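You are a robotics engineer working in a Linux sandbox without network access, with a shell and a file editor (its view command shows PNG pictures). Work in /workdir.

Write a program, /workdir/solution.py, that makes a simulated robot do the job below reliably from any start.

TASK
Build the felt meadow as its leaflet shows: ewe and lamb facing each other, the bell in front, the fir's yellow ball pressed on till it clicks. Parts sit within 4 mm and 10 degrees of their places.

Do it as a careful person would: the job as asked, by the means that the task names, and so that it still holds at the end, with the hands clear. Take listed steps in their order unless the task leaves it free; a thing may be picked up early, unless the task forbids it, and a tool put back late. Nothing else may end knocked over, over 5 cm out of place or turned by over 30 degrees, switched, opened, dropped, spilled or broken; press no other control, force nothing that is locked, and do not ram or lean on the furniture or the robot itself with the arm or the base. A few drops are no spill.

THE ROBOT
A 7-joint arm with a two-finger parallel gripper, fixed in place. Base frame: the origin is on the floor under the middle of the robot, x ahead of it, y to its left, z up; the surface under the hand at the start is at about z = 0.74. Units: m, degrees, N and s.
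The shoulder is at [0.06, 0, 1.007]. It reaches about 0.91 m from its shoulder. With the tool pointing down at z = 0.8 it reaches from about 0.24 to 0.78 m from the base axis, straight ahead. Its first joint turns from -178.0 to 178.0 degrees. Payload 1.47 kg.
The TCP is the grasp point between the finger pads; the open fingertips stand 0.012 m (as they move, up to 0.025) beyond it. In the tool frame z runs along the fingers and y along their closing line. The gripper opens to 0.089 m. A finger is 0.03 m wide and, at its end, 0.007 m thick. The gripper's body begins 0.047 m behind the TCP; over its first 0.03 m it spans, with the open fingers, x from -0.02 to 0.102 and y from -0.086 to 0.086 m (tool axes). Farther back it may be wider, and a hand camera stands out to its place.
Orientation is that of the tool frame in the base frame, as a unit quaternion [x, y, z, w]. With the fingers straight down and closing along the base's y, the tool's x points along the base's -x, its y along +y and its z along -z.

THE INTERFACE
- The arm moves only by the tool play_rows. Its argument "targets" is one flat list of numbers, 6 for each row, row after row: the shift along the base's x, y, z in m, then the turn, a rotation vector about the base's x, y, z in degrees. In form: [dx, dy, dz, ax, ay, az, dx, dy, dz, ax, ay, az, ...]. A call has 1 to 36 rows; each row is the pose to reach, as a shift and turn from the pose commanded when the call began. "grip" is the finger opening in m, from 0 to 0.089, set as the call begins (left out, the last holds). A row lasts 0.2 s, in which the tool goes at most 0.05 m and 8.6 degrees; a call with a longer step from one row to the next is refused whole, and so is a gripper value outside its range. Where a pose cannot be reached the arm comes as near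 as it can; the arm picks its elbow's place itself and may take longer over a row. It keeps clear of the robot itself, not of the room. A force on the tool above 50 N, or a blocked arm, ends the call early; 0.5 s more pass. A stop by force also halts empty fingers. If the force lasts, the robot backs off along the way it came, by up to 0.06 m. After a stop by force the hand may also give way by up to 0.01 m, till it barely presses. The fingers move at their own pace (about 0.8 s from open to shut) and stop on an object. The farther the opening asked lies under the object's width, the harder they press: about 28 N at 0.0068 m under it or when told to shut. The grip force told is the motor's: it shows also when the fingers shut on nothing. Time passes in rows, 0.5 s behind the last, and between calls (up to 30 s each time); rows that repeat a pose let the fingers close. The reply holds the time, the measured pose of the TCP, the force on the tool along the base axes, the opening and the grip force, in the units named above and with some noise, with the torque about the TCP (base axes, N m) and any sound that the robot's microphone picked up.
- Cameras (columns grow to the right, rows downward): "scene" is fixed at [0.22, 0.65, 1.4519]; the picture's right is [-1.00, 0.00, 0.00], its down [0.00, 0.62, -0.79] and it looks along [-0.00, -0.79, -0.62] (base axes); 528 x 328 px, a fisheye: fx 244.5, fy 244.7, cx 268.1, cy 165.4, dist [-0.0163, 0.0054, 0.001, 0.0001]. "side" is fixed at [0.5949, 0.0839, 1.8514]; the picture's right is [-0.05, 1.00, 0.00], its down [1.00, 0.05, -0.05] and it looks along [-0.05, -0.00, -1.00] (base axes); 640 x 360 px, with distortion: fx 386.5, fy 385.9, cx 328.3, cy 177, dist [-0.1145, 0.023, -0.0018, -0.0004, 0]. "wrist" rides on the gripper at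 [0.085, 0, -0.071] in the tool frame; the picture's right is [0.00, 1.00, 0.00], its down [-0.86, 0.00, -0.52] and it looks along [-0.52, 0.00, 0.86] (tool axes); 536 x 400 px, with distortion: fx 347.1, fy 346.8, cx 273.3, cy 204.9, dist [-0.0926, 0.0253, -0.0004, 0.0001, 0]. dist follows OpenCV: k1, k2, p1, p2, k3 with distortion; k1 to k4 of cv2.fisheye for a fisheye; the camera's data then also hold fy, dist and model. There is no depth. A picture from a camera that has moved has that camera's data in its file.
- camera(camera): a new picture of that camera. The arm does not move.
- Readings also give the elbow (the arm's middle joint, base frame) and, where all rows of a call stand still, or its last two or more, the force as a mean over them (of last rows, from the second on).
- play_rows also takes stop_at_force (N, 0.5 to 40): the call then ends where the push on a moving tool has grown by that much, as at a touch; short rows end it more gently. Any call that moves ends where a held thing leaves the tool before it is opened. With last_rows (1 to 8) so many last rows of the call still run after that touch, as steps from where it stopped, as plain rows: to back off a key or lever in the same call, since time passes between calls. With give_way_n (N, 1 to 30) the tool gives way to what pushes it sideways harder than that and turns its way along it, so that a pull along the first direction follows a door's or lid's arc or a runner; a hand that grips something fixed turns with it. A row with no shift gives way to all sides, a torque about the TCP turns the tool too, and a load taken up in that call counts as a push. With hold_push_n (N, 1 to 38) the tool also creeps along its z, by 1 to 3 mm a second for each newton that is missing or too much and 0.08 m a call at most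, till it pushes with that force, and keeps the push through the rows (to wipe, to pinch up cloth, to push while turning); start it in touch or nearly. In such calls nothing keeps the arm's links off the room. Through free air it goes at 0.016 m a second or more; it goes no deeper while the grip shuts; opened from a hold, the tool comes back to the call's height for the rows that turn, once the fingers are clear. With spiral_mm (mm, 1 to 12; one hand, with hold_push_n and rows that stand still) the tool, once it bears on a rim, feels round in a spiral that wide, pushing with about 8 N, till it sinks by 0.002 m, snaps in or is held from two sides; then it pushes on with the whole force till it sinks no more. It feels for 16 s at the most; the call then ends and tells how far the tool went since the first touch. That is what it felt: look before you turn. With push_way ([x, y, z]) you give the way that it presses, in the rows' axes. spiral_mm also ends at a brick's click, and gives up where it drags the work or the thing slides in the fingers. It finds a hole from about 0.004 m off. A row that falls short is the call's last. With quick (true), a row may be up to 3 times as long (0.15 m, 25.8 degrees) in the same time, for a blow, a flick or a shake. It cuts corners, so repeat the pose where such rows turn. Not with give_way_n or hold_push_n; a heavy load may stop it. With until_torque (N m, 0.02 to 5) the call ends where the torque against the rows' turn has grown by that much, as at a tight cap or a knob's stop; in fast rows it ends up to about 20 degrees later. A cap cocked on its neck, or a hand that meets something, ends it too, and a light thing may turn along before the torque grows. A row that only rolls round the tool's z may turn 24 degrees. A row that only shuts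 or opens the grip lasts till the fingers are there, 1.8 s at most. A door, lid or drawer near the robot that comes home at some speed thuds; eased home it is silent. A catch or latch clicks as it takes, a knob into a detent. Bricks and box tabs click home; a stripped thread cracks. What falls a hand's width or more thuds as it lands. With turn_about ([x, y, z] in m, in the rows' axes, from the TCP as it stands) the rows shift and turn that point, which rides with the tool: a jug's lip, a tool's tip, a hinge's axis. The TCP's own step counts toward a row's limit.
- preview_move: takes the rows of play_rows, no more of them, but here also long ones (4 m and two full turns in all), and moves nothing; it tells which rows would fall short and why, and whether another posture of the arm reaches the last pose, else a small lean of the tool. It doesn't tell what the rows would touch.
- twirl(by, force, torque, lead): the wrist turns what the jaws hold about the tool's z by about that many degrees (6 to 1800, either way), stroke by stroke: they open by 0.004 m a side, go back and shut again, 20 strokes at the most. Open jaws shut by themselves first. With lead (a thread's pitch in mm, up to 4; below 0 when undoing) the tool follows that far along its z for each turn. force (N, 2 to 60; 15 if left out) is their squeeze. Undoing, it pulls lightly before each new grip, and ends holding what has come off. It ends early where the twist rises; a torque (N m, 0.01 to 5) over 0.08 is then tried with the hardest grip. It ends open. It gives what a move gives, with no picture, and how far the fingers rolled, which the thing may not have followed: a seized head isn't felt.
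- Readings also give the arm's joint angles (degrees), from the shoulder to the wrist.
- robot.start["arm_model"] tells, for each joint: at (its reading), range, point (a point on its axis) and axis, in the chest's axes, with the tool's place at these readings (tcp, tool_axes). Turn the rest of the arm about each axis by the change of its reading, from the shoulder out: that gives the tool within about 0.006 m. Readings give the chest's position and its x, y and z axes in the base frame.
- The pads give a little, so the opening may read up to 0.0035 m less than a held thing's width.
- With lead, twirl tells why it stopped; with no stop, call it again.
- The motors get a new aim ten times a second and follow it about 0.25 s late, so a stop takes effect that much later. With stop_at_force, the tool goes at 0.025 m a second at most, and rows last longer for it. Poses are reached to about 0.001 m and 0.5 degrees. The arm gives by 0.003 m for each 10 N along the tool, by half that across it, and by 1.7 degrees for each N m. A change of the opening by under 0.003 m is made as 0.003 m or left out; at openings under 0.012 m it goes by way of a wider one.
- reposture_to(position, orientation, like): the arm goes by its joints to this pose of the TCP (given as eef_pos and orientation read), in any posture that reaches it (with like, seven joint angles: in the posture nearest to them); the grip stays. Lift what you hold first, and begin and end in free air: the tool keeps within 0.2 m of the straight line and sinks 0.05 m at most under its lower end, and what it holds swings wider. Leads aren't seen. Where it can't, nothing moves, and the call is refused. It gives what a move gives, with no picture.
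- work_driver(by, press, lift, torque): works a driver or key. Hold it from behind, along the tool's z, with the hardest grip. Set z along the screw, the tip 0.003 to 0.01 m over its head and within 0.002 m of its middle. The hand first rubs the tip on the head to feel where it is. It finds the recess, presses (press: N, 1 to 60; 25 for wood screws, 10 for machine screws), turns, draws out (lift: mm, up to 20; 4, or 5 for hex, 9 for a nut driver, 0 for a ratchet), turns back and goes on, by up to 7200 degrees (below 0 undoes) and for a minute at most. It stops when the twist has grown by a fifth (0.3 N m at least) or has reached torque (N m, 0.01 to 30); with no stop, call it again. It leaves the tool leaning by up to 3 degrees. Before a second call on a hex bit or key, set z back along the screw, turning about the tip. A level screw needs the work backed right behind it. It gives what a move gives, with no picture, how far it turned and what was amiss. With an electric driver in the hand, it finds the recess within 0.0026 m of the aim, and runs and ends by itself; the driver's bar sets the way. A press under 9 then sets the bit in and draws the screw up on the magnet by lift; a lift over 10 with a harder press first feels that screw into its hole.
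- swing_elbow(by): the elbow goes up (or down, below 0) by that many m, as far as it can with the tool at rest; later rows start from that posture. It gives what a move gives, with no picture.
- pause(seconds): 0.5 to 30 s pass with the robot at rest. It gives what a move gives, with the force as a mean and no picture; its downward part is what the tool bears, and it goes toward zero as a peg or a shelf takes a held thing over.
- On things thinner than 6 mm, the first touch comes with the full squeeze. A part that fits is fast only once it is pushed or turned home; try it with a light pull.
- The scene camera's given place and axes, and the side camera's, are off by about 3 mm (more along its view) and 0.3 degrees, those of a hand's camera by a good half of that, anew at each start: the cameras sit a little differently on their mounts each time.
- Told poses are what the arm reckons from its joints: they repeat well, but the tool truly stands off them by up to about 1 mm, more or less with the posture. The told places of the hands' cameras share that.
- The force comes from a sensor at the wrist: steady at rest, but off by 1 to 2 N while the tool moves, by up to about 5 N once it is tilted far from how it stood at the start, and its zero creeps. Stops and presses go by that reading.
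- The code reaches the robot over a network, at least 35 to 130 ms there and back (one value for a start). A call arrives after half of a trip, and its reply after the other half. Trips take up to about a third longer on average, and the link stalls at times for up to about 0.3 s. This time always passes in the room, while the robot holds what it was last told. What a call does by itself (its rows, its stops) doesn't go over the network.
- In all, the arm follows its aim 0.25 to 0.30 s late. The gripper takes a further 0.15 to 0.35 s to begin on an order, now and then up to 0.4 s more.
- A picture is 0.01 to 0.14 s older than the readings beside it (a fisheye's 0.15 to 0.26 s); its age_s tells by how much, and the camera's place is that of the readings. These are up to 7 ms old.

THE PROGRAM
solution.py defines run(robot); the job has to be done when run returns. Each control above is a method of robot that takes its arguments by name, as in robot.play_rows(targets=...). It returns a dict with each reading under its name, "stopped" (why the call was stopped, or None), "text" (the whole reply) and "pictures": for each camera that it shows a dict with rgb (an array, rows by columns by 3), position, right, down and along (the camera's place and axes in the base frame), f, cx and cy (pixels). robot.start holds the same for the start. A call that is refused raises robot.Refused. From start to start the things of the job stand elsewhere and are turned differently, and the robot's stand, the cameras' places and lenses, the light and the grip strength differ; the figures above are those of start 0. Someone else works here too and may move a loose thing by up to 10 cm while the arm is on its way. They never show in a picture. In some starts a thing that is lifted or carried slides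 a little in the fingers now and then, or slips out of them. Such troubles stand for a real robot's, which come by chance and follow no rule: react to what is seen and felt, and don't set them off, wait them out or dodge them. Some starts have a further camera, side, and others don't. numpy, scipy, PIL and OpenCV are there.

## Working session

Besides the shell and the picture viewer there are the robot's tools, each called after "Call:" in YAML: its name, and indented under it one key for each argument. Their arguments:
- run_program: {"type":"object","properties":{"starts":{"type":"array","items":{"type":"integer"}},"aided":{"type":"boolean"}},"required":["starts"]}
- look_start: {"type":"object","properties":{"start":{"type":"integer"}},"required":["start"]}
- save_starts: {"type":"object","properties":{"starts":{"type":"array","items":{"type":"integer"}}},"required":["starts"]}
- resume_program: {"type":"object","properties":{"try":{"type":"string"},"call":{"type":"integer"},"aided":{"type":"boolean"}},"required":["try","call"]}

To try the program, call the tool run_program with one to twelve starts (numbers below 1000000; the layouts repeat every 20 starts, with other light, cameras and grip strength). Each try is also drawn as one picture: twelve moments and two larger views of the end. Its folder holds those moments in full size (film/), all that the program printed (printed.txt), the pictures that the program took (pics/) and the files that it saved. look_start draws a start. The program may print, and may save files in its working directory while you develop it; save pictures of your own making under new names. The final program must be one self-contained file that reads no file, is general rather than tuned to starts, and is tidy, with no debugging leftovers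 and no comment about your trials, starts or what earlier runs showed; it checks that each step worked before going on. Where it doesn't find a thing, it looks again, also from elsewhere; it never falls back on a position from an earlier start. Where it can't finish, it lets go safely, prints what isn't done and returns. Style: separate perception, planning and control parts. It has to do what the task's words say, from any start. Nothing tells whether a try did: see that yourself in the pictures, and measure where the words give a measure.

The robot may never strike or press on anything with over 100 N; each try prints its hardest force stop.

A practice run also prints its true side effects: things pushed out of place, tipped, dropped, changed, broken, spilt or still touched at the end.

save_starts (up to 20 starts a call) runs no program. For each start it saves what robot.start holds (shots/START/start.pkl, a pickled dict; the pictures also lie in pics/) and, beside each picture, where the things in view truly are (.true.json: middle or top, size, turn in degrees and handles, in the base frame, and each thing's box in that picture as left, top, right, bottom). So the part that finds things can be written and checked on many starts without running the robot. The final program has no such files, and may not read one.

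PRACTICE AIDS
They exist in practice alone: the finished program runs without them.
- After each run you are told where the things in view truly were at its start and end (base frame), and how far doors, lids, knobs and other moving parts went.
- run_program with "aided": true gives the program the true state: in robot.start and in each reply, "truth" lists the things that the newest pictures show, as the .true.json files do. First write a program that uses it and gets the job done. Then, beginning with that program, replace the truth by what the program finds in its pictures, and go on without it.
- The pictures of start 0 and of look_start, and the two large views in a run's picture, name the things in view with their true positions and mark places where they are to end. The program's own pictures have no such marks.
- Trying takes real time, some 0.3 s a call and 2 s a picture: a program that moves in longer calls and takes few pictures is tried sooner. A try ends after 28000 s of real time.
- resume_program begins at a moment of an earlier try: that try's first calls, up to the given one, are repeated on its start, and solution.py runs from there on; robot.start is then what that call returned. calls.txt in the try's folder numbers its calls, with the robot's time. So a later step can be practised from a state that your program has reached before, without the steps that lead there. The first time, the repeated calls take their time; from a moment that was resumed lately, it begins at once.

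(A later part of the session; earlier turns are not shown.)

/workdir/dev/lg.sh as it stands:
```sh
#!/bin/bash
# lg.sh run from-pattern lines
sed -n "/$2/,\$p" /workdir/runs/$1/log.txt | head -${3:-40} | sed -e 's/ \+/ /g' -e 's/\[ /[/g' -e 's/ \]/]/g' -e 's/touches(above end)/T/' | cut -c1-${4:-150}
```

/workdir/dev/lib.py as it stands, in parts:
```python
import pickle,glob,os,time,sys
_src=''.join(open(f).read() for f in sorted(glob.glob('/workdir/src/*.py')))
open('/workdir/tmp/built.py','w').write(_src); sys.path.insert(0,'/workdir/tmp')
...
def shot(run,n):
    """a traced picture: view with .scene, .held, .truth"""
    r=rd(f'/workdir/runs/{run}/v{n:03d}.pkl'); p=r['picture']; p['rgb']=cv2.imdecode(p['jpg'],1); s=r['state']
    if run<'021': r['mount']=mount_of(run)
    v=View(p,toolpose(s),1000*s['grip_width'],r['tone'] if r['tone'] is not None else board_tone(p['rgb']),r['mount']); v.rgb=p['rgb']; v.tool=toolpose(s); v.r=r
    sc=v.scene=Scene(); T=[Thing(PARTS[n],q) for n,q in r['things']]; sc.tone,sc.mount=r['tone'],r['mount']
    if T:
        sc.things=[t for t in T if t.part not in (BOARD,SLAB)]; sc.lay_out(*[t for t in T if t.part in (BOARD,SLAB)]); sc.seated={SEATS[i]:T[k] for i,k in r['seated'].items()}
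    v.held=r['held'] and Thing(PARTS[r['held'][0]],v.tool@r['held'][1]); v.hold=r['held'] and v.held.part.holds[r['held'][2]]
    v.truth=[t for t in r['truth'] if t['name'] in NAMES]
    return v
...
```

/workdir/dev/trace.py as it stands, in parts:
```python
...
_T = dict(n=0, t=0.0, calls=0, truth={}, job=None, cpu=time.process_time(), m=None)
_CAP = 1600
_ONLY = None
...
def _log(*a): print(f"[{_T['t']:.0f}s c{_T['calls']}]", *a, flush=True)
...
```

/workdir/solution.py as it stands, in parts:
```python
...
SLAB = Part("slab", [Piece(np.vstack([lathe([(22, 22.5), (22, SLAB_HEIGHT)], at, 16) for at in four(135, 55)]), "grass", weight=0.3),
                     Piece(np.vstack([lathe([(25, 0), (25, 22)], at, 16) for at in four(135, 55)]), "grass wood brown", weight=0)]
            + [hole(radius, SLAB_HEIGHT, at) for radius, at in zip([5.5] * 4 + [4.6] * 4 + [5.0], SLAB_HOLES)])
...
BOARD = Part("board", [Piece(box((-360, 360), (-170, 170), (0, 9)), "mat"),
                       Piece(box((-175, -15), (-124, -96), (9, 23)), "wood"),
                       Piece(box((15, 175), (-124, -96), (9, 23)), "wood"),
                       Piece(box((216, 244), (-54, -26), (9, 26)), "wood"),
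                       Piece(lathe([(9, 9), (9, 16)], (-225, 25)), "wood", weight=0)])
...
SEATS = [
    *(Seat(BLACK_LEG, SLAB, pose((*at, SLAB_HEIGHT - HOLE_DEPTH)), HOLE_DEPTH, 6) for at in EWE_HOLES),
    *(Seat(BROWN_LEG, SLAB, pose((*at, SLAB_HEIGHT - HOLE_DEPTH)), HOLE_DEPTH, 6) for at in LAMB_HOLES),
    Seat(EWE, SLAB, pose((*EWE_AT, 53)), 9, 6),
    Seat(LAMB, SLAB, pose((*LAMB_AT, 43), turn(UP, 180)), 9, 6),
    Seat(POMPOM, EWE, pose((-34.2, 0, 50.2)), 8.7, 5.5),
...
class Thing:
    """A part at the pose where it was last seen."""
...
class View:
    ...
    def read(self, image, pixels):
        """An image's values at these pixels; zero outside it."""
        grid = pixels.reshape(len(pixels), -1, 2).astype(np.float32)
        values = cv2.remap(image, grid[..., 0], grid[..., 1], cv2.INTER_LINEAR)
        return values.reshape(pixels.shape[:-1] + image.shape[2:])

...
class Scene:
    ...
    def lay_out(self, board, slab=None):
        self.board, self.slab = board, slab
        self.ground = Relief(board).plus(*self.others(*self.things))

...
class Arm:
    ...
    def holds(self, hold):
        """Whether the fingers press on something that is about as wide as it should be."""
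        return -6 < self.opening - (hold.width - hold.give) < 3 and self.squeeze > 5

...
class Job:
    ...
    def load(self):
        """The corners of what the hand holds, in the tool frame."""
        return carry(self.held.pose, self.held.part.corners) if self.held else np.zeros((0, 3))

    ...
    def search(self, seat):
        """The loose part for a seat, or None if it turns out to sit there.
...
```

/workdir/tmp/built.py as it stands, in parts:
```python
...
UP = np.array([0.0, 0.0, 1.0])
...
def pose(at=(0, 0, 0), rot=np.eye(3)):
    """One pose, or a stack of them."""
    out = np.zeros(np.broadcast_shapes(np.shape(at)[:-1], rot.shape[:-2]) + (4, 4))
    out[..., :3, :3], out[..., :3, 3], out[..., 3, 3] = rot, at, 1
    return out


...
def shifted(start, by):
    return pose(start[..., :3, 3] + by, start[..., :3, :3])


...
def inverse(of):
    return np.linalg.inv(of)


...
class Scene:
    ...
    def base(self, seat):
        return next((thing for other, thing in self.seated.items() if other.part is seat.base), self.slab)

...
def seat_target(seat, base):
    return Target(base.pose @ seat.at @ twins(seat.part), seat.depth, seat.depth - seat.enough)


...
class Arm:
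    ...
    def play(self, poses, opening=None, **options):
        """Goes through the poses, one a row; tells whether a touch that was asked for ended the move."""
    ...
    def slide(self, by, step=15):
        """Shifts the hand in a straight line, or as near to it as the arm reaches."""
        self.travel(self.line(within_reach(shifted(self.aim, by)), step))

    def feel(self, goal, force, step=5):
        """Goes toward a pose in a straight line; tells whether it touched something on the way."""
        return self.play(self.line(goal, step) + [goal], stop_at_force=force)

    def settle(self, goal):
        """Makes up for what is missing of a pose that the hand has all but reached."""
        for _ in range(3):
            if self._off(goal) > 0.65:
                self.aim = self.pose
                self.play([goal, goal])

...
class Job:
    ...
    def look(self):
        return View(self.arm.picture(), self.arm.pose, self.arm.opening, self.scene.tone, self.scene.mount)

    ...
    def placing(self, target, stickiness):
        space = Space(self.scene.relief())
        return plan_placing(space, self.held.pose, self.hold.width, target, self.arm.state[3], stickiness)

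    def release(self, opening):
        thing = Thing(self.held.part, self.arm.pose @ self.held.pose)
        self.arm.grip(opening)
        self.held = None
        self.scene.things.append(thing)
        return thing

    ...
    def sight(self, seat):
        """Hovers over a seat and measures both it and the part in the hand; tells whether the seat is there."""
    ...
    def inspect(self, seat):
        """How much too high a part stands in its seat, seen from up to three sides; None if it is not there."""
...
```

Call:
run_program:
  starts: [0,14,15,3,1,8,10,17,18,2]
  aided: true

```text
start 0: the program ran to its end; ended at 522 s after 270 calls; force stops 0; side effects: none; picture: runs/023_start0/film.png
truly, at the start (base frame, m): meadow slab middle [0.566, 0.17, 0.761], turned -45.0 degrees; black leg middle [0.346, 0.178, 0.779], turned -45.0 degrees; black leg middle [0.377, 0.147, 0.779], turned -45.0 degrees; black leg middle [0.408, 0.115, 0.779], turned -45.0 degrees; black leg middle [0.439, 0.084, 0.779], turned -45.0 degrees; ewe body middle [0.4, 0.443, 0.785], turned 157.0 degrees; ewe head middle [0.307, 0.394, 0.763], turned -164.0 degrees; bell collar middle [0.4, 0.316, 0.76], turned -35.0 degrees; tail pompom middle [0.37, 0.231, 0.757], turned -113.0 degrees; brown leg middle [0.48, 0.043, 0.774], turned -45.0 degrees; brown leg middle [0.511, 0.012, 0.774], turned -45.0 degrees; brown leg middle [0.542, -0.019, 0.774], turned -45.0 degrees; brown leg middle [0.573, -0.05, 0.774], turned -45.0 degrees; lamb body middle [0.712, -0.208, 0.773], turned -79.0 degrees; lamb head middle [0.221, 0.346, 0.759], turned 1.0 degrees; fir trunk middle [0.672, -0.049, 0.816], turned -45.0 degrees
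truly, at the end (base frame, m): meadow slab middle [0.566, 0.17, 0.761], turned -45.0 degrees; black leg middle [0.346, 0.178, 0.779], turned -45.0 degrees; black leg middle [0.377, 0.147, 0.779], turned -45.0 degrees; black leg middle [0.408, 0.115, 0.779], turned -35.0 degrees; ewe body middle [0.4, 0.443, 0.785], turned 157.0 degrees; ewe head middle [0.307, 0.394, 0.763], turned -164.0 degrees; bell collar middle [0.4, 0.316, 0.76], turned -35.0 degrees; tail pompom middle [0.37, 0.231, 0.757], turned -113.0 degrees; lamb body middle [0.712, -0.209, 0.773], turned -79.0 degrees; lamb head middle [0.221, 0.346, 0.759], turned 1.0 degrees; fir trunk middle [0.669, 0.116, 0.822], turned -34.0 degrees; largest fir tier middle [0.781, -0.053, 0.759], turned -45.0 degrees; large fir tier middle [0.781, 0.067, 0.759], turned -45.0 degrees; small fir tier middle [0.88, -0.007, 0.759], turned 80.0 degrees; smallest fir tier middle [0.722, 0.028, 0.759], turned -3.0 degrees; felt top ball middle [0.667, 0.119, 0.891], turned 42.0 degrees
truly, parts that move: red buttons drawer slides from 0 (shut) to 129 (open) mm: 0 at the start, 0 to 0 on the way, 0 at the end; red beads drawer slides from 0 (shut) to 129 (open) mm: 0 at the start, 0 to 0 on the way, 0 at the end; red thread drawer slides from 0 (shut) to 129 (open) mm: 0 at the start, 0 to 0 on the way, 0 at the end
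Trouble with the yellow ball: the yellow ball does not sit in its place
Trouble with the yellow ball: the arm falls short
Trouble with the yellow ball: the yellow ball is not where it was
Trouble with the yellow ball: the arm falls short
Trouble with the yellow ball: the arm falls short
Trouble with the yellow ball: the yellow ball is not where it was
Trouble with the yellow ball: the arm falls short
Trouble with the yellow ball: the yellow ball is not where it was
Trouble with the yellow ball: the yellow ball does not sit in its place
Stopped: CAP
[522s c270] END cpu 84

start 14: the program ran to its end; ended at 475 s after 214 calls; force stops 0; side effects: none; picture: runs/023_start14/film.png
truly, at the start (base frame, m): meadow slab middle [0.566, 0.241, 0.761], turned -45.0 degrees; black leg middle [0.346, 0.248, 0.779], turned -45.0 degrees; black leg middle [0.377, 0.217, 0.779], turned -45.0 degrees; black leg middle [0.408, 0.186, 0.779], turned -45.0 degrees; black leg middle [0.439, 0.155, 0.779], turned -45.0 degrees; ewe body middle [0.384, 0.535, 0.785], turned 134.0 degrees; ewe head middle [0.257, 0.419, 0.763], turned 134.0 degrees; bell collar middle [0.4, 0.386, 0.76], turned -35.0 degrees; tail pompom middle [0.352, 0.313, 0.757], turned -108.0 degrees; brown leg middle [0.48, 0.114, 0.774], turned -45.0 degrees; brown leg middle [0.511, 0.083, 0.774], turned -45.0 degrees; brown leg middle [0.542, 0.052, 0.774], turned -45.0 degrees; brown leg middle [0.573, 0.021, 0.774], turned -45.0 degrees; lamb body middle [0.688, -0.098, 0.775], turned 122.0 degrees; lamb head middle [0.237, 0.331, 0.761], turned 137.0 degrees; fir trunk middle [0.672, 0.021, 0.816], turned -45.0 degrees
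truly, at the end (base frame, m): meadow slab middle [0.566, 0.241, 0.761], turned -45.0 degrees; black leg middle [0.346, 0.248, 0.779], turned -45.0 degrees; black leg middle [0.377, 0.217, 0.779], turned -45.0 degrees; black leg middle [0.411, 0.186, 0.779], turned -50.0 degrees; black leg middle [0.439, 0.155, 0.779], turned -45.0 degrees; ewe body middle [0.384, 0.535, 0.785], turned 134.0 degrees; ewe head middle [0.257, 0.419, 0.763], turned 134.0 degrees; bell collar middle [0.4, 0.386, 0.76], turned -35.0 degrees; tail pompom middle [0.352, 0.313, 0.757], turned -108.0 degrees; brown leg middle [0.48, 0.114, 0.774], turned -45.0 degrees; lamb body middle [0.688, -0.098, 0.775], turned 122.0 degrees; lamb head middle [0.237, 0.331, 0.761], turned 137.0 degrees; fir trunk middle [0.67, 0.186, 0.822], turned -31.0 degrees; largest fir tier middle [0.781, 0.018, 0.759], turned -45.0 degrees; large fir tier middle [0.815, 0.132, 0.759], turned -101.0 degrees; small fir tier middle [0.869, 0.021, 0.756], turned -129.0 degrees
in its place
Trouble with the yellow ball: the arm falls short
Trouble with the yellow ball: the yellow ball is not where it was
Trouble with the yellow ball: the arm falls short
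Trouble with the yellow ball: there is no way to grip the yellow ball
Trouble with the yellow ball: there is no way to grip the yellow ball
Trouble with the yellow ball: there is no way to grip the yellow ball
Trouble with the yellow ball: there is no way to grip the yellow ball
Trouble with the yellow ball: there is no way to grip the yellow ball
Trouble with the yellow ball: there is no way to grip the yellow ball
Stopped: the yellow ball could not be put in its place
Not done: yellow ball
[475s c214] END cpu 132

start 15: the program ran to its end; ended at 374 s after 182 calls; force stops 0; side effects: none; picture: runs/023_start15/film.png
truly, at the start (base frame, m): meadow slab middle [0.59, 0.349, 0.761], turned -44.0 degrees; black leg middle [0.37, 0.354, 0.779], turned -44.0 degrees; black leg middle [0.402, 0.323, 0.779], turned -44.0 degrees; black leg middle [0.433, 0.292, 0.779], turned -44.0 degrees; black leg middle [0.465, 0.262, 0.779], turned -44.0 degrees; ewe body middle [0.458, 0.572, 0.785], turned 125.0 degrees; ewe head middle [0.392, 0.648, 0.763], turned 166.0 degrees; bell collar middle [0.422, 0.492, 0.76], turned -34.0 degrees; tail pompom middle [0.366, 0.422, 0.757], turned -3.0 degrees; brown leg middle [0.507, 0.221, 0.774], turned -44.0 degrees; brown leg middle [0.538, 0.191, 0.774], turned -44.0 degrees; brown leg middle [0.57, 0.16, 0.774], turned -44.0 degrees; brown leg middle [0.601, 0.129, 0.774], turned -44.0 degrees; lamb body middle [0.67, 0.047, 0.775], turned 88.0 degrees; lamb head middle [0.227, 0.484, 0.761], turned -141.0 degrees; fir trunk middle [0.7, 0.132, 0.816], turned -44.0 degrees
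truly, at the end (base frame, m): meadow slab middle [0.59, 0.349, 0.761], turned -44.0 degrees; black leg middle [0.37, 0.354, 0.779], turned -44.0 degrees; black leg middle [0.402, 0.323, 0.779], turned -44.0 degrees; black leg middle [0.433, 0.293, 0.779], turned -45.0 degrees; black leg middle [0.465, 0.262, 0.779], turned -44.0 degrees; ewe body middle [0.458, 0.572, 0.785], turned 125.0 degrees; ewe head middle [0.392, 0.648, 0.763], turned 165.0 degrees; bell collar middle [0.422, 0.492, 0.76], turned -34.0 degrees; tail pompom middle [0.366, 0.422, 0.757], turned -3.0 degrees; brown leg middle [0.507, 0.221, 0.774], turned -44.0 degrees; lamb body middle [0.67, 0.047, 0.775], turned 88.0 degrees; lamb head middle [0.227, 0.484, 0.761], turned -141.0 degrees; fir trunk middle [0.695, 0.296, 0.822], turned -31.0 degrees; largest fir tier middle [0.809, 0.13, 0.759], turned -44.0 degrees; large fir tier middle [0.807, 0.25, 0.759], turned -44.0 degrees; small fir tier middle [0.899, 0.162, 0.759], turned 151.0 degrees
Trouble with the yellow ball: the yellow ball does not sit in its place
Trouble with the yellow ball: the yellow ball is not where it was
Trouble with the yellow ball: the arm falls short
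Trouble with the yellow ball: the yellow ball is not where it was
Trouble with the yellow ball: the arm falls short
Trouble with the yellow ball: the arm falls short
Trouble with the yellow ball: the arm falls short
Trouble with the yellow ball: the arm falls short
Trouble with the yellow ball: the arm falls short
Trouble with the yellow ball: the arm falls short
Stopped: the yellow ball could not be put in its place
Not done: yellow ball
[374s c182] END cpu 78

start 3: the program ran to its end; ended at 434 s after 193 calls; force stops 0; side effects: none; picture: runs/023_start3/film.png
truly, at the start (base frame, m): meadow slab middle [0.456, 0.318, 0.761], turned 140.0 degrees; black leg middle [0.204, 0.319, 0.779], turned -45.0 degrees; black leg middle [0.235, 0.288, 0.779], turned -45.0 degrees; black leg middle [0.266, 0.257, 0.779], turned -45.0 degrees; black leg middle [0.298, 0.226, 0.779], turned -45.0 degrees; ewe body middle [0.257, 0.604, 0.785], turned 141.0 degrees; ewe head middle [0.12, 0.538, 0.759], turned -104.0 degrees; bell collar middle [0.258, 0.457, 0.76], turned -35.0 degrees; tail pompom middle [0.208, 0.45, 0.757], turned 158.0 degrees; brown leg middle [0.339, 0.185, 0.774], turned -45.0 degrees; brown leg middle [0.37, 0.154, 0.774], turned -45.0 degrees; brown leg middle [0.401, 0.122, 0.774], turned -45.0 degrees; brown leg middle [0.432, 0.091, 0.774], turned -45.0 degrees; lamb body middle [0.53, -0.041, 0.775], turned 160.0 degrees; lamb head middle [0.081, 0.45, 0.761], turned -42.0 degrees; fir trunk middle [0.53, 0.092, 0.816], turned -45.0 degrees
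truly, at the end (base frame, m): meadow slab middle [0.456, 0.318, 0.761], turned 140.0 degrees; black leg middle [0.204, 0.319, 0.779], turned -45.0 degrees; black leg middle [0.235, 0.288, 0.779], turned -45.0 degrees; black leg middle [0.267, 0.257, 0.779], turned -34.0 degrees; black leg middle [0.298, 0.226, 0.779], turned -45.0 degrees; ewe body middle [0.257, 0.604, 0.785], turned 141.0 degrees; ewe head middle [0.12, 0.538, 0.759], turned -104.0 degrees; bell collar middle [0.258, 0.457, 0.76], turned -35.0 degrees; tail pompom middle [0.208, 0.45, 0.757], turned 158.0 degrees; brown leg middle [0.339, 0.185, 0.774], turned -45.0 degrees; brown leg middle [0.37, 0.154, 0.774], turned -45.0 degrees; lamb body middle [0.53, -0.041, 0.775], turned 160.0 degrees; lamb head middle [0.081, 0.45, 0.761], turned -42.0 degrees; fir trunk middle [0.347, 0.363, 0.822], turned -7.0 degrees; largest fir tier middle [0.64, 0.089, 0.759], turned -45.0 degrees; large fir tier middle [0.64, 0.209, 0.759], turned -45.0 degrees
uble with the yellow ball: the yellow ball is not where it was
Trouble with the yellow ball: the arm falls short
Trouble with the yellow ball: the yellow ball is not where it was
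Trouble with the yellow ball: there is no way to grip the yellow ball
Trouble with the yellow ball: there is no way to grip the yellow ball
Trouble with the yellow ball: there is no way to grip the yellow ball
Trouble with the yellow ball: there is no way to grip the yellow ball
Trouble with the yellow ball: there is no way to grip the yellow ball
Trouble with the yellow ball: there is no way to grip the yellow ball
Stopped: the yellow ball could not be put in its place
Not done: yellow ball
[434s c193] END cpu 135

start 1: the program ran to its end; ended at 495 s after 272 calls; force stops 0; side effects: none; picture: runs/023_start1/film.png
truly, at the start (base frame, m): meadow slab middle [0.566, 0.241, 0.761], turned -45.0 degrees; black leg middle [0.346, 0.248, 0.779], turned -45.0 degrees; black leg middle [0.377, 0.217, 0.779], turned -45.0 degrees; black leg middle [0.408, 0.186, 0.779], turned -45.0 degrees; black leg middle [0.439, 0.155, 0.779], turned -45.0 degrees; ewe body middle [0.448, 0.471, 0.785], turned 22.0 degrees; ewe head middle [0.351, 0.511, 0.763], turned -179.0 degrees; bell collar middle [0.4, 0.386, 0.76], turned -35.0 degrees; tail pompom middle [0.324, 0.277, 0.757], turned 149.0 degrees; brown leg middle [0.542, 0.052, 0.774], turned -45.0 degrees; brown leg middle [0.573, 0.021, 0.774], turned -45.0 degrees; lamb body middle [0.665, -0.127, 0.775], turned -68.0 degrees; lamb head middle [0.235, 0.386, 0.761], turned -44.0 degrees; fir trunk middle [0.672, 0.021, 0.816], turned -45.0 degrees; largest fir tier middle [0.781, 0.018, 0.759], turned -45.0 degrees; large fir tier middle [0.494, 0.028, 0.759], turned -52.0 degrees
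truly, at the end (base frame, m): meadow slab middle [0.565, 0.241, 0.761], turned -45.0 degrees; black leg middle [0.346, 0.248, 0.779], turned -45.0 degrees; black leg middle [0.377, 0.217, 0.779], turned -45.0 degrees; black leg middle [0.407, 0.186, 0.779], turned -56.0 degrees; black leg middle [0.439, 0.155, 0.779], turned -45.0 degrees; ewe body middle [0.448, 0.471, 0.785], turned 22.0 degrees; ewe head middle [0.351, 0.511, 0.763], turned -179.0 degrees; bell collar middle [0.4, 0.386, 0.76], turned -35.0 degrees; tail pompom middle [0.324, 0.277, 0.757], turned 149.0 degrees; brown leg middle [0.48, 0.114, 0.774], turned -45.0 degrees; lamb body middle [0.665, -0.127, 0.775], turned -68.0 degrees; lamb head middle [0.235, 0.386, 0.761], turned -44.0 degrees; fir trunk middle [0.674, 0.186, 0.823], turned -34.0 degrees; largest fir tier middle [0.781, 0.018, 0.759], turned -45.0 degrees; large fir tier middle [0.494, 0.028, 0.759], turned -52.0 degrees; small fir tier middle [0.909, 0.068, 0.758], turned 35.0 degrees
e arm falls short
Trouble with the yellow ball: the yellow ball does not sit in its place
Trouble with the yellow ball: the yellow ball does not sit in its place
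Trouble with the yellow ball: the yellow ball is not where it was
Trouble with the yellow ball: the arm falls short
Trouble with the yellow ball: the yellow ball is not where it was
Trouble with the yellow ball: the arm falls short
Trouble with the yellow ball: the yellow ball is not where it was
Trouble with the yellow ball: there is no way to grip the yellow ball
Trouble with the yellow ball: there is no way to grip the yellow ball
Stopped: the yellow ball could not be put in its place
Not done: yellow ball
[495s c272] END cpu 66

start 8: the program ran to its end; ended at 15 s after 10 calls; force stops 0; side effects: none; picture: runs/023_start8/film.png
truly, at the start (base frame, m): meadow slab middle [0.459, 0.347, 0.761], turned -45.0 degrees; black leg middle [0.24, 0.354, 0.779], turned -45.0 degrees; black leg middle [0.271, 0.323, 0.779], turned -45.0 degrees; black leg middle [0.302, 0.292, 0.779], turned -45.0 degrees; black leg middle [0.333, 0.261, 0.779], turned -45.0 degrees; ewe body middle [0.267, 0.648, 0.785], turned 171.0 degrees; ewe head middle [0.358, 0.558, 0.763], turned 10.0 degrees; bell collar middle [0.294, 0.492, 0.76], turned -35.0 degrees; tail pompom middle [0.093, 0.543, 0.748], turned 38.0 degrees; brown leg middle [0.374, 0.22, 0.774], turned -45.0 degrees; brown leg middle [0.405, 0.189, 0.774], turned -45.0 degrees; brown leg middle [0.436, 0.158, 0.774], turned -45.0 degrees; brown leg middle [0.467, 0.127, 0.774], turned -45.0 degrees; lamb body middle [0.513, 0.015, 0.775], turned -89.0 degrees; lamb head middle [0.184, 0.434, 0.761], turned -119.0 degrees; fir trunk middle [0.566, 0.127, 0.816], turned -45.0 degrees
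truly, at the end (base frame, m): meadow slab middle [0.459, 0.347, 0.761], turned -45.0 degrees; black leg middle [0.24, 0.354, 0.779], turned -45.0 degrees; black leg middle [0.271, 0.323, 0.779], turned -45.0 degrees; black leg middle [0.302, 0.292, 0.779], turned -45.0 degrees; black leg middle [0.333, 0.261, 0.779], turned -45.0 degrees; ewe body middle [0.267, 0.648, 0.785], turned 171.0 degrees; ewe head middle [0.358, 0.558, 0.763], turned 10.0 degrees; bell collar middle [0.294, 0.492, 0.76], turned -35.0 degrees; tail pompom middle [0.093, 0.543, 0.748], turned 38.0 degrees; brown leg middle [0.405, 0.189, 0.774], turned -45.0 degrees; brown leg middle [0.436, 0.158, 0.774], turned -45.0 degrees; brown leg middle [0.467, 0.127, 0.774], turned -45.0 degrees; lamb body middle [0.513, 0.015, 0.775], turned -89.0 degrees; lamb head middle [0.184, 0.434, 0.761], turned -119.0 degrees; fir trunk middle [0.566, 0.127, 0.816], turned -45.0 degrees; largest fir tier middle [0.675, 0.124, 0.759], turned -45.0 degrees
Stopped: the arm falls short
Not done: trunk, yellow ball
[15s c10] END cpu 0

start 10: the program ran to its end; ended at 431 s after 232 calls; force stops 0; side effects: fm ball on the floor; picture: runs/023_start10/film.png
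truly, at the start (base frame, m): meadow slab middle [0.46, 0.276, 0.761], turned -45.0 degrees; black leg middle [0.24, 0.284, 0.779], turned -45.0 degrees; black leg middle [0.271, 0.253, 0.779], turned -45.0 degrees; black leg middle [0.302, 0.221, 0.779], turned -45.0 degrees; black leg middle [0.333, 0.19, 0.779], turned -45.0 degrees; ewe body middle [0.268, 0.539, 0.785], turned 141.0 degrees; ewe head middle [0.124, 0.431, 0.763], turned -73.0 degrees; bell collar middle [0.294, 0.422, 0.76], turned -35.0 degrees; tail pompom middle [0.235, 0.441, 0.757], turned 128.0 degrees; brown leg middle [0.374, 0.149, 0.774], turned -45.0 degrees; brown leg middle [0.405, 0.118, 0.774], turned -45.0 degrees; brown leg middle [0.436, 0.087, 0.774], turned -45.0 degrees; brown leg middle [0.467, 0.056, 0.774], turned -45.0 degrees; lamb body middle [0.573, -0.081, 0.775], turned -62.0 degrees; lamb head middle [0.175, 0.375, 0.761], turned 158.0 degrees; fir trunk middle [0.566, 0.057, 0.816], turned -45.0 degrees
truly, at the end (base frame, m): meadow slab middle [0.46, 0.276, 0.761], turned -45.0 degrees; black leg middle [0.24, 0.284, 0.779], turned -45.0 degrees; black leg middle [0.271, 0.253, 0.779], turned -45.0 degrees; black leg middle [0.302, 0.222, 0.779], turned -50.0 degrees; black leg middle [0.333, 0.19, 0.779], turned -45.0 degrees; ewe body middle [0.268, 0.539, 0.785], turned 141.0 degrees; ewe head middle [0.124, 0.431, 0.763], turned -73.0 degrees; bell collar middle [0.294, 0.422, 0.76], turned -35.0 degrees; tail pompom middle [0.235, 0.441, 0.757], turned 128.0 degrees; lamb body middle [0.573, -0.081, 0.775], turned -62.0 degrees; lamb head middle [0.175, 0.375, 0.761], turned 158.0 degrees; fir trunk middle [0.563, 0.222, 0.822], turned -31.0 degrees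; largest fir tier middle [0.675, 0.053, 0.759], turned -45.0 degrees; large fir tier middle [0.675, 0.174, 0.759], turned -45.0 degrees; small fir tier middle [0.75, 0.124, 0.759], turned -132.0 degrees; smallest fir tier middle [0.593, 0.098, 0.759], turned -78.0 degrees
ouble with the yellow ball: there is no way to set the yellow ball down
Trouble with the yellow ball: the yellow ball is not where it was
Trouble with the yellow ball: the yellow ball is not where it was
Trouble with the yellow ball: the yellow ball is not where it was
Trouble with the yellow ball: the yellow ball is not where it was
Trouble with the yellow ball: the yellow ball is not where it was
Trouble with the yellow ball: the yellow ball is not where it was
Trouble with the yellow ball: the yellow ball is not where it was
Trouble with the yellow ball: the yellow ball is not where it was
Stopped: the yellow ball could not be put in its place
Not done: yellow ball
[431s c232] END cpu 91

start 17: the program ran to its end; ended at 520 s after 338 calls; force stops 0; side effects: fm ball is still touched; picture: runs/023_start17/film.png
truly, at the start (base frame, m): meadow slab middle [0.424, 0.311, 0.761], turned -45.0 degrees; black leg middle [0.204, 0.319, 0.779], turned -45.0 degrees; black leg middle [0.235, 0.288, 0.779], turned -45.0 degrees; black leg middle [0.266, 0.257, 0.779], turned -45.0 degrees; black leg middle [0.298, 0.226, 0.779], turned -45.0 degrees; ewe body middle [0.32, 0.526, 0.785], turned -88.0 degrees; ewe head middle [0.093, 0.429, 0.763], turned 113.0 degrees; bell collar middle [0.258, 0.457, 0.76], turned -35.0 degrees; tail pompom middle [0.159, 0.361, 0.757], turned -50.0 degrees; brown leg middle [0.339, 0.185, 0.774], turned -45.0 degrees; brown leg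 middle [0.37, 0.154, 0.774], turned -45.0 degrees; brown leg middle [0.401, 0.122, 0.774], turned -45.0 degrees; brown leg middle [0.432, 0.091, 0.774], turned -45.0 degrees; lamb body middle [0.536, -0.064, 0.775], turned 111.0 degrees; lamb head middle [0.213, 0.39, 0.761], turned 106.0 degrees; fir trunk middle [0.53, 0.092, 0.816], turned -45.0 degrees
truly, at the end (base frame, m): meadow slab middle [0.424, 0.311, 0.761], turned -45.0 degrees; black leg middle [0.204, 0.319, 0.779], turned -45.0 degrees; black leg middle [0.235, 0.288, 0.779], turned -45.0 degrees; black leg middle [0.266, 0.257, 0.779], turned -45.0 degrees; black leg middle [0.298, 0.226, 0.779], turned -45.0 degrees; ewe body middle [0.32, 0.525, 0.785], turned -88.0 degrees; ewe head middle [0.093, 0.429, 0.763], turned 113.0 degrees; bell collar middle [0.258, 0.457, 0.76], turned -35.0 degrees; tail pompom middle [0.159, 0.361, 0.757], turned -50.0 degrees; brown leg middle [0.339, 0.185, 0.774], turned -45.0 degrees; brown leg middle [0.37, 0.154, 0.774], turned -45.0 degrees; brown leg middle [0.432, 0.091, 0.774], turned -45.0 degrees; lamb body middle [0.536, -0.064, 0.775], turned 111.0 degrees; lamb head middle [0.213, 0.39, 0.761], turned 106.0 degrees; fir trunk middle [0.528, 0.257, 0.822], turned -34.0 degrees; largest fir tier middle [0.64, 0.089, 0.759], turned -45.0 degrees
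Trouble with the yellow ball: the yellow ball does not sit in its place
Trouble with the yellow ball: the yellow ball does not sit in its place
Trouble with the yellow ball: the yellow ball is not to be seen
Trouble with the yellow ball: the yellow ball does not sit in its place
Stopped: CAP
[520s c338] END cpu 37

start 18: the program ran to its end; ended at 521 s after 352 calls; force stops 0; side effects: none; picture: runs/023_start18/film.png
truly, at the start (base frame, m): meadow slab middle [0.53, 0.205, 0.761], turned -45.0 degrees; black leg middle [0.31, 0.213, 0.779], turned -45.0 degrees; black leg middle [0.341, 0.182, 0.779], turned -45.0 degrees; black leg middle [0.373, 0.151, 0.779], turned -45.0 degrees; black leg middle [0.404, 0.12, 0.779], turned -45.0 degrees; ewe body middle [0.364, 0.482, 0.785], turned -180.0 degrees; ewe head middle [0.213, 0.384, 0.763], turned -135.0 degrees; bell collar middle [0.364, 0.351, 0.76], turned -35.0 degrees; tail pompom middle [0.398, 0.404, 0.757], turned 151.0 degrees; brown leg middle [0.445, 0.079, 0.774], turned -45.0 degrees; brown leg middle [0.476, 0.048, 0.774], turned -45.0 degrees; brown leg middle [0.507, 0.016, 0.774], turned -45.0 degrees; brown leg middle [0.538, -0.015, 0.774], turned -45.0 degrees; lamb body middle [0.587, -0.112, 0.775], turned -77.0 degrees; lamb head middle [0.236, 0.304, 0.761], turned -90.0 degrees; fir trunk middle [0.636, -0.014, 0.816], turned -45.0 degrees
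truly, at the end (base frame, m): meadow slab middle [0.53, 0.205, 0.761], turned -45.0 degrees; black leg middle [0.31, 0.213, 0.779], turned -45.0 degrees; black leg middle [0.341, 0.182, 0.779], turned -45.0 degrees; black leg middle [0.373, 0.151, 0.779], turned -45.0 degrees; black leg middle [0.404, 0.12, 0.779], turned -45.0 degrees; ewe body middle [0.364, 0.482, 0.785], turned -180.0 degrees; ewe head middle [0.213, 0.384, 0.763], turned -135.0 degrees; bell collar middle [0.364, 0.351, 0.76], turned -35.0 degrees; brown leg middle [0.445, 0.079, 0.774], turned -45.0 degrees; brown leg middle [0.476, 0.048, 0.774], turned -45.0 degrees; brown leg middle [0.507, 0.016, 0.774], turned -45.0 degrees; brown leg middle [0.538, -0.015, 0.774], turned -45.0 degrees; lamb body middle [0.587, -0.112, 0.775], turned -77.0 degrees; lamb head middle [0.236, 0.304, 0.761], turned -90.0 degrees; fir trunk middle [0.634, 0.151, 0.822], turned -37.0 degrees; largest fir tier middle [0.746, -0.017, 0.759], turned -45.0 degrees
Trouble with the yellow ball: the yellow ball does not go in
Stopped: CAP
[521s c352] END cpu 20

start 2: the program ran to its end; ended at 523 s after 325 calls; force stops 0; side effects: none; picture: runs/023_start2/film.png
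truly, at the start (base frame, m): meadow slab middle [0.53, 0.417, 0.761], turned -45.0 degrees; black leg middle [0.31, 0.425, 0.779], turned -45.0 degrees; black leg middle [0.341, 0.394, 0.779], turned -45.0 degrees; black leg middle [0.373, 0.363, 0.779], turned -45.0 degrees; black leg middle [0.404, 0.332, 0.779], turned -45.0 degrees; ewe body middle [0.424, 0.62, 0.785], turned -120.0 degrees; ewe head middle [0.291, 0.715, 0.76], turned 139.0 degrees; bell collar middle [0.364, 0.563, 0.76], turned -35.0 degrees; tail pompom middle [0.329, 0.459, 0.757], turned -53.0 degrees; brown leg middle [0.445, 0.291, 0.774], turned -45.0 degrees; brown leg middle [0.476, 0.26, 0.774], turned -45.0 degrees; brown leg middle [0.507, 0.229, 0.774], turned -45.0 degrees; brown leg middle [0.538, 0.197, 0.774], turned -45.0 degrees; lamb body middle [0.66, 0.065, 0.775], turned -101.0 degrees; lamb head middle [0.298, 0.512, 0.761], turned 138.0 degrees; fir trunk middle [0.636, 0.198, 0.816], turned -45.0 degrees
truly, at the end (base frame, m): meadow slab middle [0.53, 0.417, 0.761], turned -45.0 degrees; black leg middle [0.31, 0.425, 0.779], turned -45.0 degrees; black leg middle [0.341, 0.394, 0.779], turned -45.0 degrees; black leg middle [0.373, 0.363, 0.779], turned -45.0 degrees; black leg middle [0.404, 0.332, 0.779], turned -45.0 degrees; ewe body middle [0.424, 0.62, 0.785], turned -120.0 degrees; ewe head middle [0.291, 0.715, 0.76], turned 139.0 degrees; bell collar middle [0.364, 0.563, 0.76], turned -35.0 degrees; tail pompom middle [0.329, 0.459, 0.757], turned -53.0 degrees; brown leg middle [0.445, 0.291, 0.774], turned -45.0 degrees; brown leg middle [0.476, 0.26, 0.774], turned -45.0 degrees; brown leg middle [0.507, 0.229, 0.774], turned -45.0 degrees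; brown leg middle [0.538, 0.197, 0.774], turned -45.0 degrees; lamb body middle [0.66, 0.065, 0.775], turned -101.0 degrees; lamb head middle [0.298, 0.512, 0.761], turned 138.0 degrees; fir trunk middle [0.634, 0.363, 0.822], turned -30.0 degrees
Trouble with the yellow ball: the yellow ball does not sit in its place
Trouble with the yellow ball: the yellow ball is not to be seen
Trouble with the yellow ball: the yellow ball does not sit in its place
Trouble with the yellow ball: the yellow ball is not to be seen
Trouble with the yellow ball: the yellow ball does not sit in its place
Trouble with the yellow ball: the yellow ball is not to be seen
Trouble with the yellow ball: the yellow ball does not sit in its place
Trouble with the yellow ball: the yellow ball is not to be seen
Trouble with the yellow ball: the yellow ball does not sit in its place
Stopped: CAP
[523s c325] END cpu 45
```

```bash
cd /workdir && for r in 0 14 15 3 10 17 18 2; do echo "== $r"; dev/lg.sh 023_start$r "TAKE yellow" 9 130; done; cat runs/023_start8/log.txt
```

```text
== 0
[112s c57] TAKE yellow ball h0 at[0. 0. 18.6] ang[46.6 0. 0.] w15.7 gf28.3
[114s c59] v16 held d[-0.3 0. 0.7] r[0. 0.1 -0.] m0.72/0.69/0.52 
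[114s c59] v16 base d[0.3 1. 0.] r[-0.3 0.1 -0.] m0.77/0.78/0.84
[165s c90] insert True short0.0 T[15.3, 15.1, 15.4, 14.0, 13.9, 13.8, 13.7, 13.8, 13.6, 13.5, 15.5, 15.5, 13.7, 13.6, 15.0, 13.5, 
[166s c91] HEARD : thud
[172s c95] v17 seated yellow ball NONE d[-0.1 -0.3 1.5] r[0.1 -0. -0.] m1.00/0.07/0.08 
[175s c97] v18 seated yellow ball NONE d[-0.1 -0.1 1.5] r[0. -0.1 -0.] m1.00/0.08/0.07 
[181s c99] v19 seated yellow ball NONE d[-0.4 0.8 0.1] r[-0.4 -0.2 0.] m1.00/0.06/0.08 
[181s c99] raise the yellow ball does not sit in its place ['run', 'run', 'build', 'fill', 'step', 'confirm']
== 14
[89s c53] TAKE yellow ball h0 at[0. 0. 18.6] ang[46. 0. 0.] w15.6 gf27.5
[91s c55] v16 held d[-0.4 -0. 0.4] r[-0. 0.3 0.] m0.73/0.64/0.50 
[91s c55] v16 base d[1. -0. -0.] r[0.1 0.4 -0.] m0.78/0.81/0.87
[139s c86] insert True short0.0 T[15.2, 15.1, 14.9, 14.2, 14.0, 13.8, 14.0, 13.5, 14.8, 14.9, 14.9, 14.9, 14.2, 14.3, 14.4, 14.4, 
[140s c87] HEARD : thud
[146s c91] v17 seated yellow ball NONE d[0.2 -0.5 0.8] r[0.2 0.1 -0.] m1.00/0.06/0.09 
[148s c93] v18 seated yellow ball NONE d[0.2 -0.2 1.5] r[0.1 0.1 -0.] m1.00/0.09/0.08 
[154s c95] v19 seated yellow ball NONE d[-0.2 -0.2 0.5] r[0.1 -0.1 -0.] m1.00/0.07/0.08 
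[154s c95] raise the yellow ball does not sit in its place ['run', 'run', 'build', 'fill', 'step', 'confirm']
== 15
[92s c55] TAKE yellow ball h0 at[0. 0. 21.4] ang[43.1 -7.5 -0.] w15.6 gf26.0
[94s c57] v16 held d[-0.4 -0. 0.3] r[-0. 0.1 -0.] m0.76/0.68/0.47 
[94s c57] v16 base d[0.2 0.4 0.] r[-0.1 0.1 -0.] m0.85/0.78/0.84
[143s c88] insert True short0.0 T[15.3, 14.8, 14.7, 14.7, 14.9, 13.6, 13.7, 13.7, 13.7, 13.6, 16.0, 15.9, 16.2, 16.0, 15.7, 15.8, 
[145s c89] HEARD : thud
[150s c93] v17 seated yellow ball NONE d[-0.2 -0. 0.3] r[0. -0.1 -0.] m1.00/0.07/0.09 
[153s c95] v18 seated yellow ball NONE d[-0.1 1.2 -0.3] r[-0.5 -0. -0.] m1.00/0.21/0.18 
[160s c97] v19 seated yellow ball NONE d[0.2 1.2 0.7] r[-0.6 0.1 -0.] m1.00/0.15/0.17 
[160s c97] raise the yellow ball does not sit in its place ['run', 'run', 'build', 'fill', 'step', 'confirm']
== 3
[107s c64] TAKE yellow ball h0 at[0. 0. 18.6] ang[57.8 -0. 0.] w15.0 gf27.8
[110s c66] v17 held d[-0.5 0. 1.3] r[0. 0.1 -0.] m0.69/0.67/0.40 
[110s c66] v17 base d[2.9 1.4 0.] r[-0.6 1.2 -0.] m1.00/0.74/0.82
[116s c70] insert True short0.0 T[13.4, 12.7] ang[45.9 0.3 -0.] F[0. -0.3 1.2]
[118s c71] HEARD : thud
[123s c75] v18 seated yellow ball NONE d[0.5 0. -0.9] r[-0. 0.2 -0.] m1.00/0.00/0.10 
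[126s c77] v19 seated yellow ball NONE d[0.2 0.1 0.3] r[-0.1 0.1 -0.] m1.00/0.01/0.09 
[132s c79] v20 seated yellow ball NONE d[-0.3 -0.4 -1.4] r[0.2 -0.2 0.] m1.00/0.05/0.10 
[132s c79] raise the yellow ball does not sit in its place ['run', 'run', 'build', 'fill', 'step', 'confirm']
== 10
[89s c54] TAKE yellow ball h0 at[0. 0. 18.6] ang[57.1 0. 0.] w14.8 gf27.7
[91s c56] v16 held d[-0.4 -0. 0.2] r[0. 0.1 -0.] m0.68/0.62/0.54 
[91s c56] v16 base d[0.7 0.5 0.] r[-0.1 0.3 -0.] m0.77/0.83/0.86
[102s c63] insert True short0.0 T[15.4, 14.6, 14.0, 12.6] ang[54.1 -0.5 -0.3] F[-0.2 0.3 1.4]
[104s c64] HEARD : thud
[109s c68] v17 seated yellow ball NONE d[-0.1 -0.2 1.3] r[0.1 -0.1 -0.] m1.00/0.06/0.09 
[112s c70] v18 seated yellow ball NONE d[-0. -0.3 0.6] r[0.1 -0. -0.] m1.00/0.09/0.09 
[118s c72] v19 seated yellow ball NONE d[-0.6 -0. -0.8] r[0. -0.3 0.] m1.00/0.08/0.11 
[118s c72] raise the yellow ball does not sit in its place ['run', 'run', 'build', 'fill', 'step', 'confirm']
== 17
[100s c53] TAKE yellow ball h0 at[0. 0. 18.6] ang[46.3 -0. 0.] w15.0 gf28.2
[103s c55] v16 held d[-0.4 -0.1 0.6] r[-0. 0.2 0.] m0.69/0.69/0.56 
[103s c55] v16 base d[0.8 0.1 -0.] r[-0.1 0.3 -0.] m0.88/0.82/0.87
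[136s c77] insert True short0.0 T[15.8, 15.3, 14.8, 14.7, 14.6, 14.3, 14.3, 14.5, 14.0, 13.9, 15.5, 15.4, 13.8, 12.7] ang[43.5 0.6
[143s c82] v17 seated yellow ball NONE d[-3.3 2.9 2.7] r[-1.2 -1.5 -0.] m1.00/1.00/0.73 
[146s c84] v18 seated yellow ball NONE d[-0.2 4.1 8.2] r[-1.8 -0. 0.] m1.00/0.97/0.61 
[152s c86] v19 seated yellow ball NONE d[-1.7 4.8 6.] r[-2.2 -0.8 0.] m1.00/0.98/0.92 
[152s c86] raise the yellow ball does not sit in its place ['run', 'run', 'build', 'fill', 'step', 'confirm']
Trouble with the yellow ball: the yellow ball does not sit in its place
== 18
[94s c58] TAKE yellow ball h0 at[0. 0. 18.6] ang[49. 0. 0.] w15.2 gf27.1
[97s c60] v16 held d[-0.5 -0. 0.9] r[0. 0.1 0.] m0.68/0.64/0.50 
[97s c60] v16 base d[0.8 0.2 -0.] r[-0. 0.3 -0.] m0.77/0.79/0.84
[168s c109] insert False short0.0 T[15.5, 14.1, 14.4, 14.6, 14.4, 14.4, 14.1, 14.2, 16.0, 16.0, 16.2, 16.1, 14.2, 14.1, 15.5, 14.4
[169s c111] v17 held d[-0.4 -0. -0.6] r[0. 0.1 0.] m0.68/0.64/0.52 
[169s c111] v17 base d[0.2 -0.2 -0.] r[0. 0.1 -0.] m0.77/0.80/0.85
[239s c159] insert False short0.0 T[14.7, 14.7, 15.0, 15.0, 15.0, 15.0, 14.8, 14.7, 16.5, 16.7, 16.7, 16.6, 16.7, 16.7, 16.1, 14.8
[240s c161] v18 held d[-0.5 0. 0.8] r[-0. 0.1 0.] m0.69/0.64/0.56 
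[240s c161] v18 base d[0.4 -0.2 -0.] r[0. 0.1 -0.] m0.78/0.80/0.85
== 2
[106s c54] TAKE yellow ball h0 at[4. 0. 18.6] ang[-43.9 -0. 0.] w15.2 gf25.9
[109s c56] v16 held d[-0.5 0. 1.1] r[0. -0. 0.] m0.70/0.83/0.42 
[109s c56] v16 base d[-1.1 0.1 0.] r[-0. -0.3 -0.] m0.87/0.75/0.85
[122s c64] insert True short0.0 T[14.5, 13.8, 14.4, 13.0] ang[-43.1 -0.7 -0.] F[0. 0. 1.3]
[130s c69] v17 seated yellow ball ok d[-1.7 2.5 11.3] r[-1.1 -0.8 0.] m1.00/0.98/0.87 
[133s c71] v18 seated yellow ball NONE d[-4.4 2.3 5.7] r[-1. -1.9 0.] m1.00/0.99/0.91 
[139s c73] v19 seated yellow ball NONE d[-4.5 2.3 5.7] r[-1. -2. 0.] m1.00/0.99/0.93 
[139s c73] raise the yellow ball does not sit in its place ['run', 'run', 'build', 'fill', 'step', 'confirm']
Trouble with the yellow ball: the yellow ball does not sit in its place
[15s c10]    raise the arm falls short ['survey', 'scan', 'look_at', 'go', 'travel']
Stopped: the arm falls short
Not done: trunk, yellow ball
[15s c10] END cpu 0
```

```bash
cd /workdir && sed -n 56,64p runs/023_start18/calls.txt | cut -c1-150; grep -n "insert" runs/023_start18/log.txt | head -2 | cut -c1-420; sed -n 1,12p runs/023_start8/calls.txt | cut -c1-250; tail -3 runs/023_start8/printed.txt
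cat > dev/resume.py <<'E'
# resume.py RUN n codefile [cap]: solution.py that restores the scene of picture n and runs the code (job, arm, scene)
import sys,pickle,base64,glob,re
run,n,code=sys.argv[1],int(sys.argv[2]),sys.argv[3]
r=pickle.load(open(f'/workdir/runs/{run}/v{n:03d}.pkl','rb')); 
import numpy as np
st=dict(tone=r['tone'].tolist(),mount=r['mount'].tolist(),things=[(a,b.tolist()) for a,b in r['things']],seated=r['seated'],held=r['held'] and (r['held'][0],r['held'][1].tolist(),r['held'][2]))
src=''.join(open(f).read() for f in sorted(glob.glob('/workdir/src/*.py')))+open('/workdir/dev/trace.py').read()
if len(sys.argv)>4: src=src.replace('_CAP = 1600',f'_CAP = {sys.argv[4]}')
body=open(code).read() if code!='-' else 'job.go_on()'
src+=f'''
_ST={st!r}
def _run0(robot):
    job=Job(robot); arm,scene=job.arm,job.scene; P={{p.name:p for p in [BOARD,SLAB]+[s.part for s in SEATS]}}
    T=[Thing(P[a],np.array(b)) for a,b in _ST['things']]; scene.tone,scene.mount=np.array(_ST['tone']),np.array(_ST['mount'])
    scene.things=[t for t in T if t.part not in (BOARD,SLAB)]; scene.lay_out(*[t for t in T if t.part in (BOARD,SLAB)]); scene.seated={{SEATS[i]:T[k] for i,k in _ST['seated'].items()}}
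    job.done=set(scene.seated)
    if _ST['held']: job.held=Thing(P[_ST['held'][0]],np.array(_ST['held'][1])); job.hold=job.held.part.holds[_ST['held'][2]]
    exec({body!r},globals(),locals()|dict(job=job,arm=arm,scene=scene)) if 0 else exec({body!r},globals()|dict(job=job,arm=arm,scene=scene,robot=robot))
'''
open('/workdir/solution.py','w').write(src)
m=re.search(rf'c(\d+)\]\s+v{n} ',open(f'/workdir/runs/{run}/log.txt').read()); print('picture call',m and m[1])
E
```

```text
56 91.5 s play_rows
57 93.0 s play_rows
58 94.3 s play_rows
59 96.9 s play_rows
60 96.9 s camera
61 98.8 s play_rows
62 100.2 s play_rows
63 101.2 s play_rows
64 102.2 s play_rows
7:[64s c38]   insert True short0.0 T[5.9] ang[-45.5  -0.6  -0.1] F[-0.1  0.1  0.6]
15:[168s c109]   insert False short0.0 T[15.5, 14.1, 14.4, 14.6, 14.4, 14.4, 14.1, 14.2, 16.0, 16.0, 16.2, 16.1, 14.2, 14.1, 15.5, 14.4, 14.9, 14.1, 14.0, 14.0, 15.5, 14.2, 15.7, 15.7, 16.1, 16.4, 16.3, 16.3, 16.3, 16.3] ang[44.3  0.2 -0.3] F[ 0.1 -0.1 -0.1]
1 1.2 s play_rows
2 6.4 s play_rows
3 6.5 s camera
4 8.9 s play_rows
5 9.0 s camera
6 10.7 s play_rows
7 10.8 s camera
8 13.3 s play_rows
9 13.4 s camera
10 15.0 s play_rows
Not done: trunk, yellow ball
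[15s c10] END cpu 0
```

```bash
cd /workdir && cat > tmp/e1.py <<'E'
seat=SEATS[19]; job.sight(seat); placing=job.placing(seat_target(seat,scene.base(seat)),10)
axis=scene.base(seat).pose[:3,2]; entry=shifted(placing.goal@inverse(job.held.pose),axis*seat.depth)
arm.feel(shifted(entry,axis*15),5); arm.feel(shifted(entry,axis*4),4); arm.settle(shifted(entry,axis*4)); idle=arm.force
for hop,most in (((0,0,0),12),((2.5,0,0),12),((0,0,0),32)):
    st=shifted(entry,hop); arm.play([shifted(st,axis*3)]*2); out=[]
    for k in range(0,28):
        arm.play([shifted(st,-axis*k*1.0)]*3); d=arm.pose[:3,3]-st[:3,3]; f=arm.force-idle
        out.append(f"{-d@axis:.1f}:{f[2]:.1f}({f[0]:.0f},{f[1]:.0f}) w{arm.opening:.1f}"+('CLICK' if arm.clicked else ''))
        if f[2]>most or arm.clicked: break
    _log(hop,' '.join(out))
    if most<20: arm.play([shifted(arm.aim,axis*5),shifted(st,axis*3)])
job.look(); scene.seated[seat]=job.release(placing.opening); arm.slide(UP*20); job.inspect(seat)
E
python dev/resume.py 023_start18 16 tmp/e1.py
```

```text
picture call 60
```

Call:
resume_program:
  try: "023_start18"
  call: 59

```text
start 18: the program ran to its end; ended at 185 s after 69 calls; force stops 0; side effects: none; picture: runs/024_start18/film.png
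truly, at the start (base frame, m): meadow slab middle [0.53, 0.205, 0.761], turned -45.0 degrees; black leg middle [0.31, 0.213, 0.779], turned -45.0 degrees; black leg middle [0.341, 0.182, 0.779], turned -45.0 degrees; black leg middle [0.373, 0.151, 0.779], turned -45.0 degrees; black leg middle [0.404, 0.12, 0.779], turned -45.0 degrees; ewe body middle [0.364, 0.482, 0.785], turned -180.0 degrees; ewe head middle [0.213, 0.384, 0.763], turned -135.0 degrees; bell collar middle [0.364, 0.351, 0.76], turned -35.0 degrees; tail pompom middle [0.398, 0.404, 0.757], turned 151.0 degrees; brown leg middle [0.445, 0.079, 0.774], turned -45.0 degrees; brown leg middle [0.476, 0.048, 0.774], turned -45.0 degrees; brown leg middle [0.507, 0.016, 0.774], turned -45.0 degrees; brown leg middle [0.538, -0.015, 0.774], turned -45.0 degrees; lamb body middle [0.587, -0.112, 0.775], turned -77.0 degrees; lamb head middle [0.236, 0.304, 0.761], turned -90.0 degrees; fir trunk middle [0.636, -0.014, 0.816], turned -45.0 degrees
truly, at the end (base frame, m): meadow slab middle [0.53, 0.205, 0.761], turned -45.0 degrees; black leg middle [0.31, 0.213, 0.779], turned -45.0 degrees; black leg middle [0.341, 0.182, 0.779], turned -45.0 degrees; black leg middle [0.373, 0.151, 0.779], turned -45.0 degrees; black leg middle [0.404, 0.12, 0.779], turned -45.0 degrees; ewe body middle [0.364, 0.482, 0.785], turned -180.0 degrees; ewe head middle [0.213, 0.384, 0.763], turned -135.0 degrees; bell collar middle [0.364, 0.351, 0.76], turned -35.0 degrees; brown leg middle [0.476, 0.048, 0.774], turned -45.0 degrees; brown leg middle [0.507, 0.016, 0.774], turned -45.0 degrees; brown leg middle [0.538, -0.015, 0.774], turned -45.0 degrees; lamb body middle [0.587, -0.112, 0.775], turned -77.0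 degrees; lamb head middle [0.236, 0.304, 0.761], turned -90.0 degrees; fir trunk middle [0.635, 0.152, 0.823], turned -37.0 degrees; largest fir tier middle [0.746, -0.017, 0.759], turned -45.0 degrees; large fir tier middle [0.827, 0.089, 0.759], turned -71.0 degrees
[185s c69] END cpu 2
```

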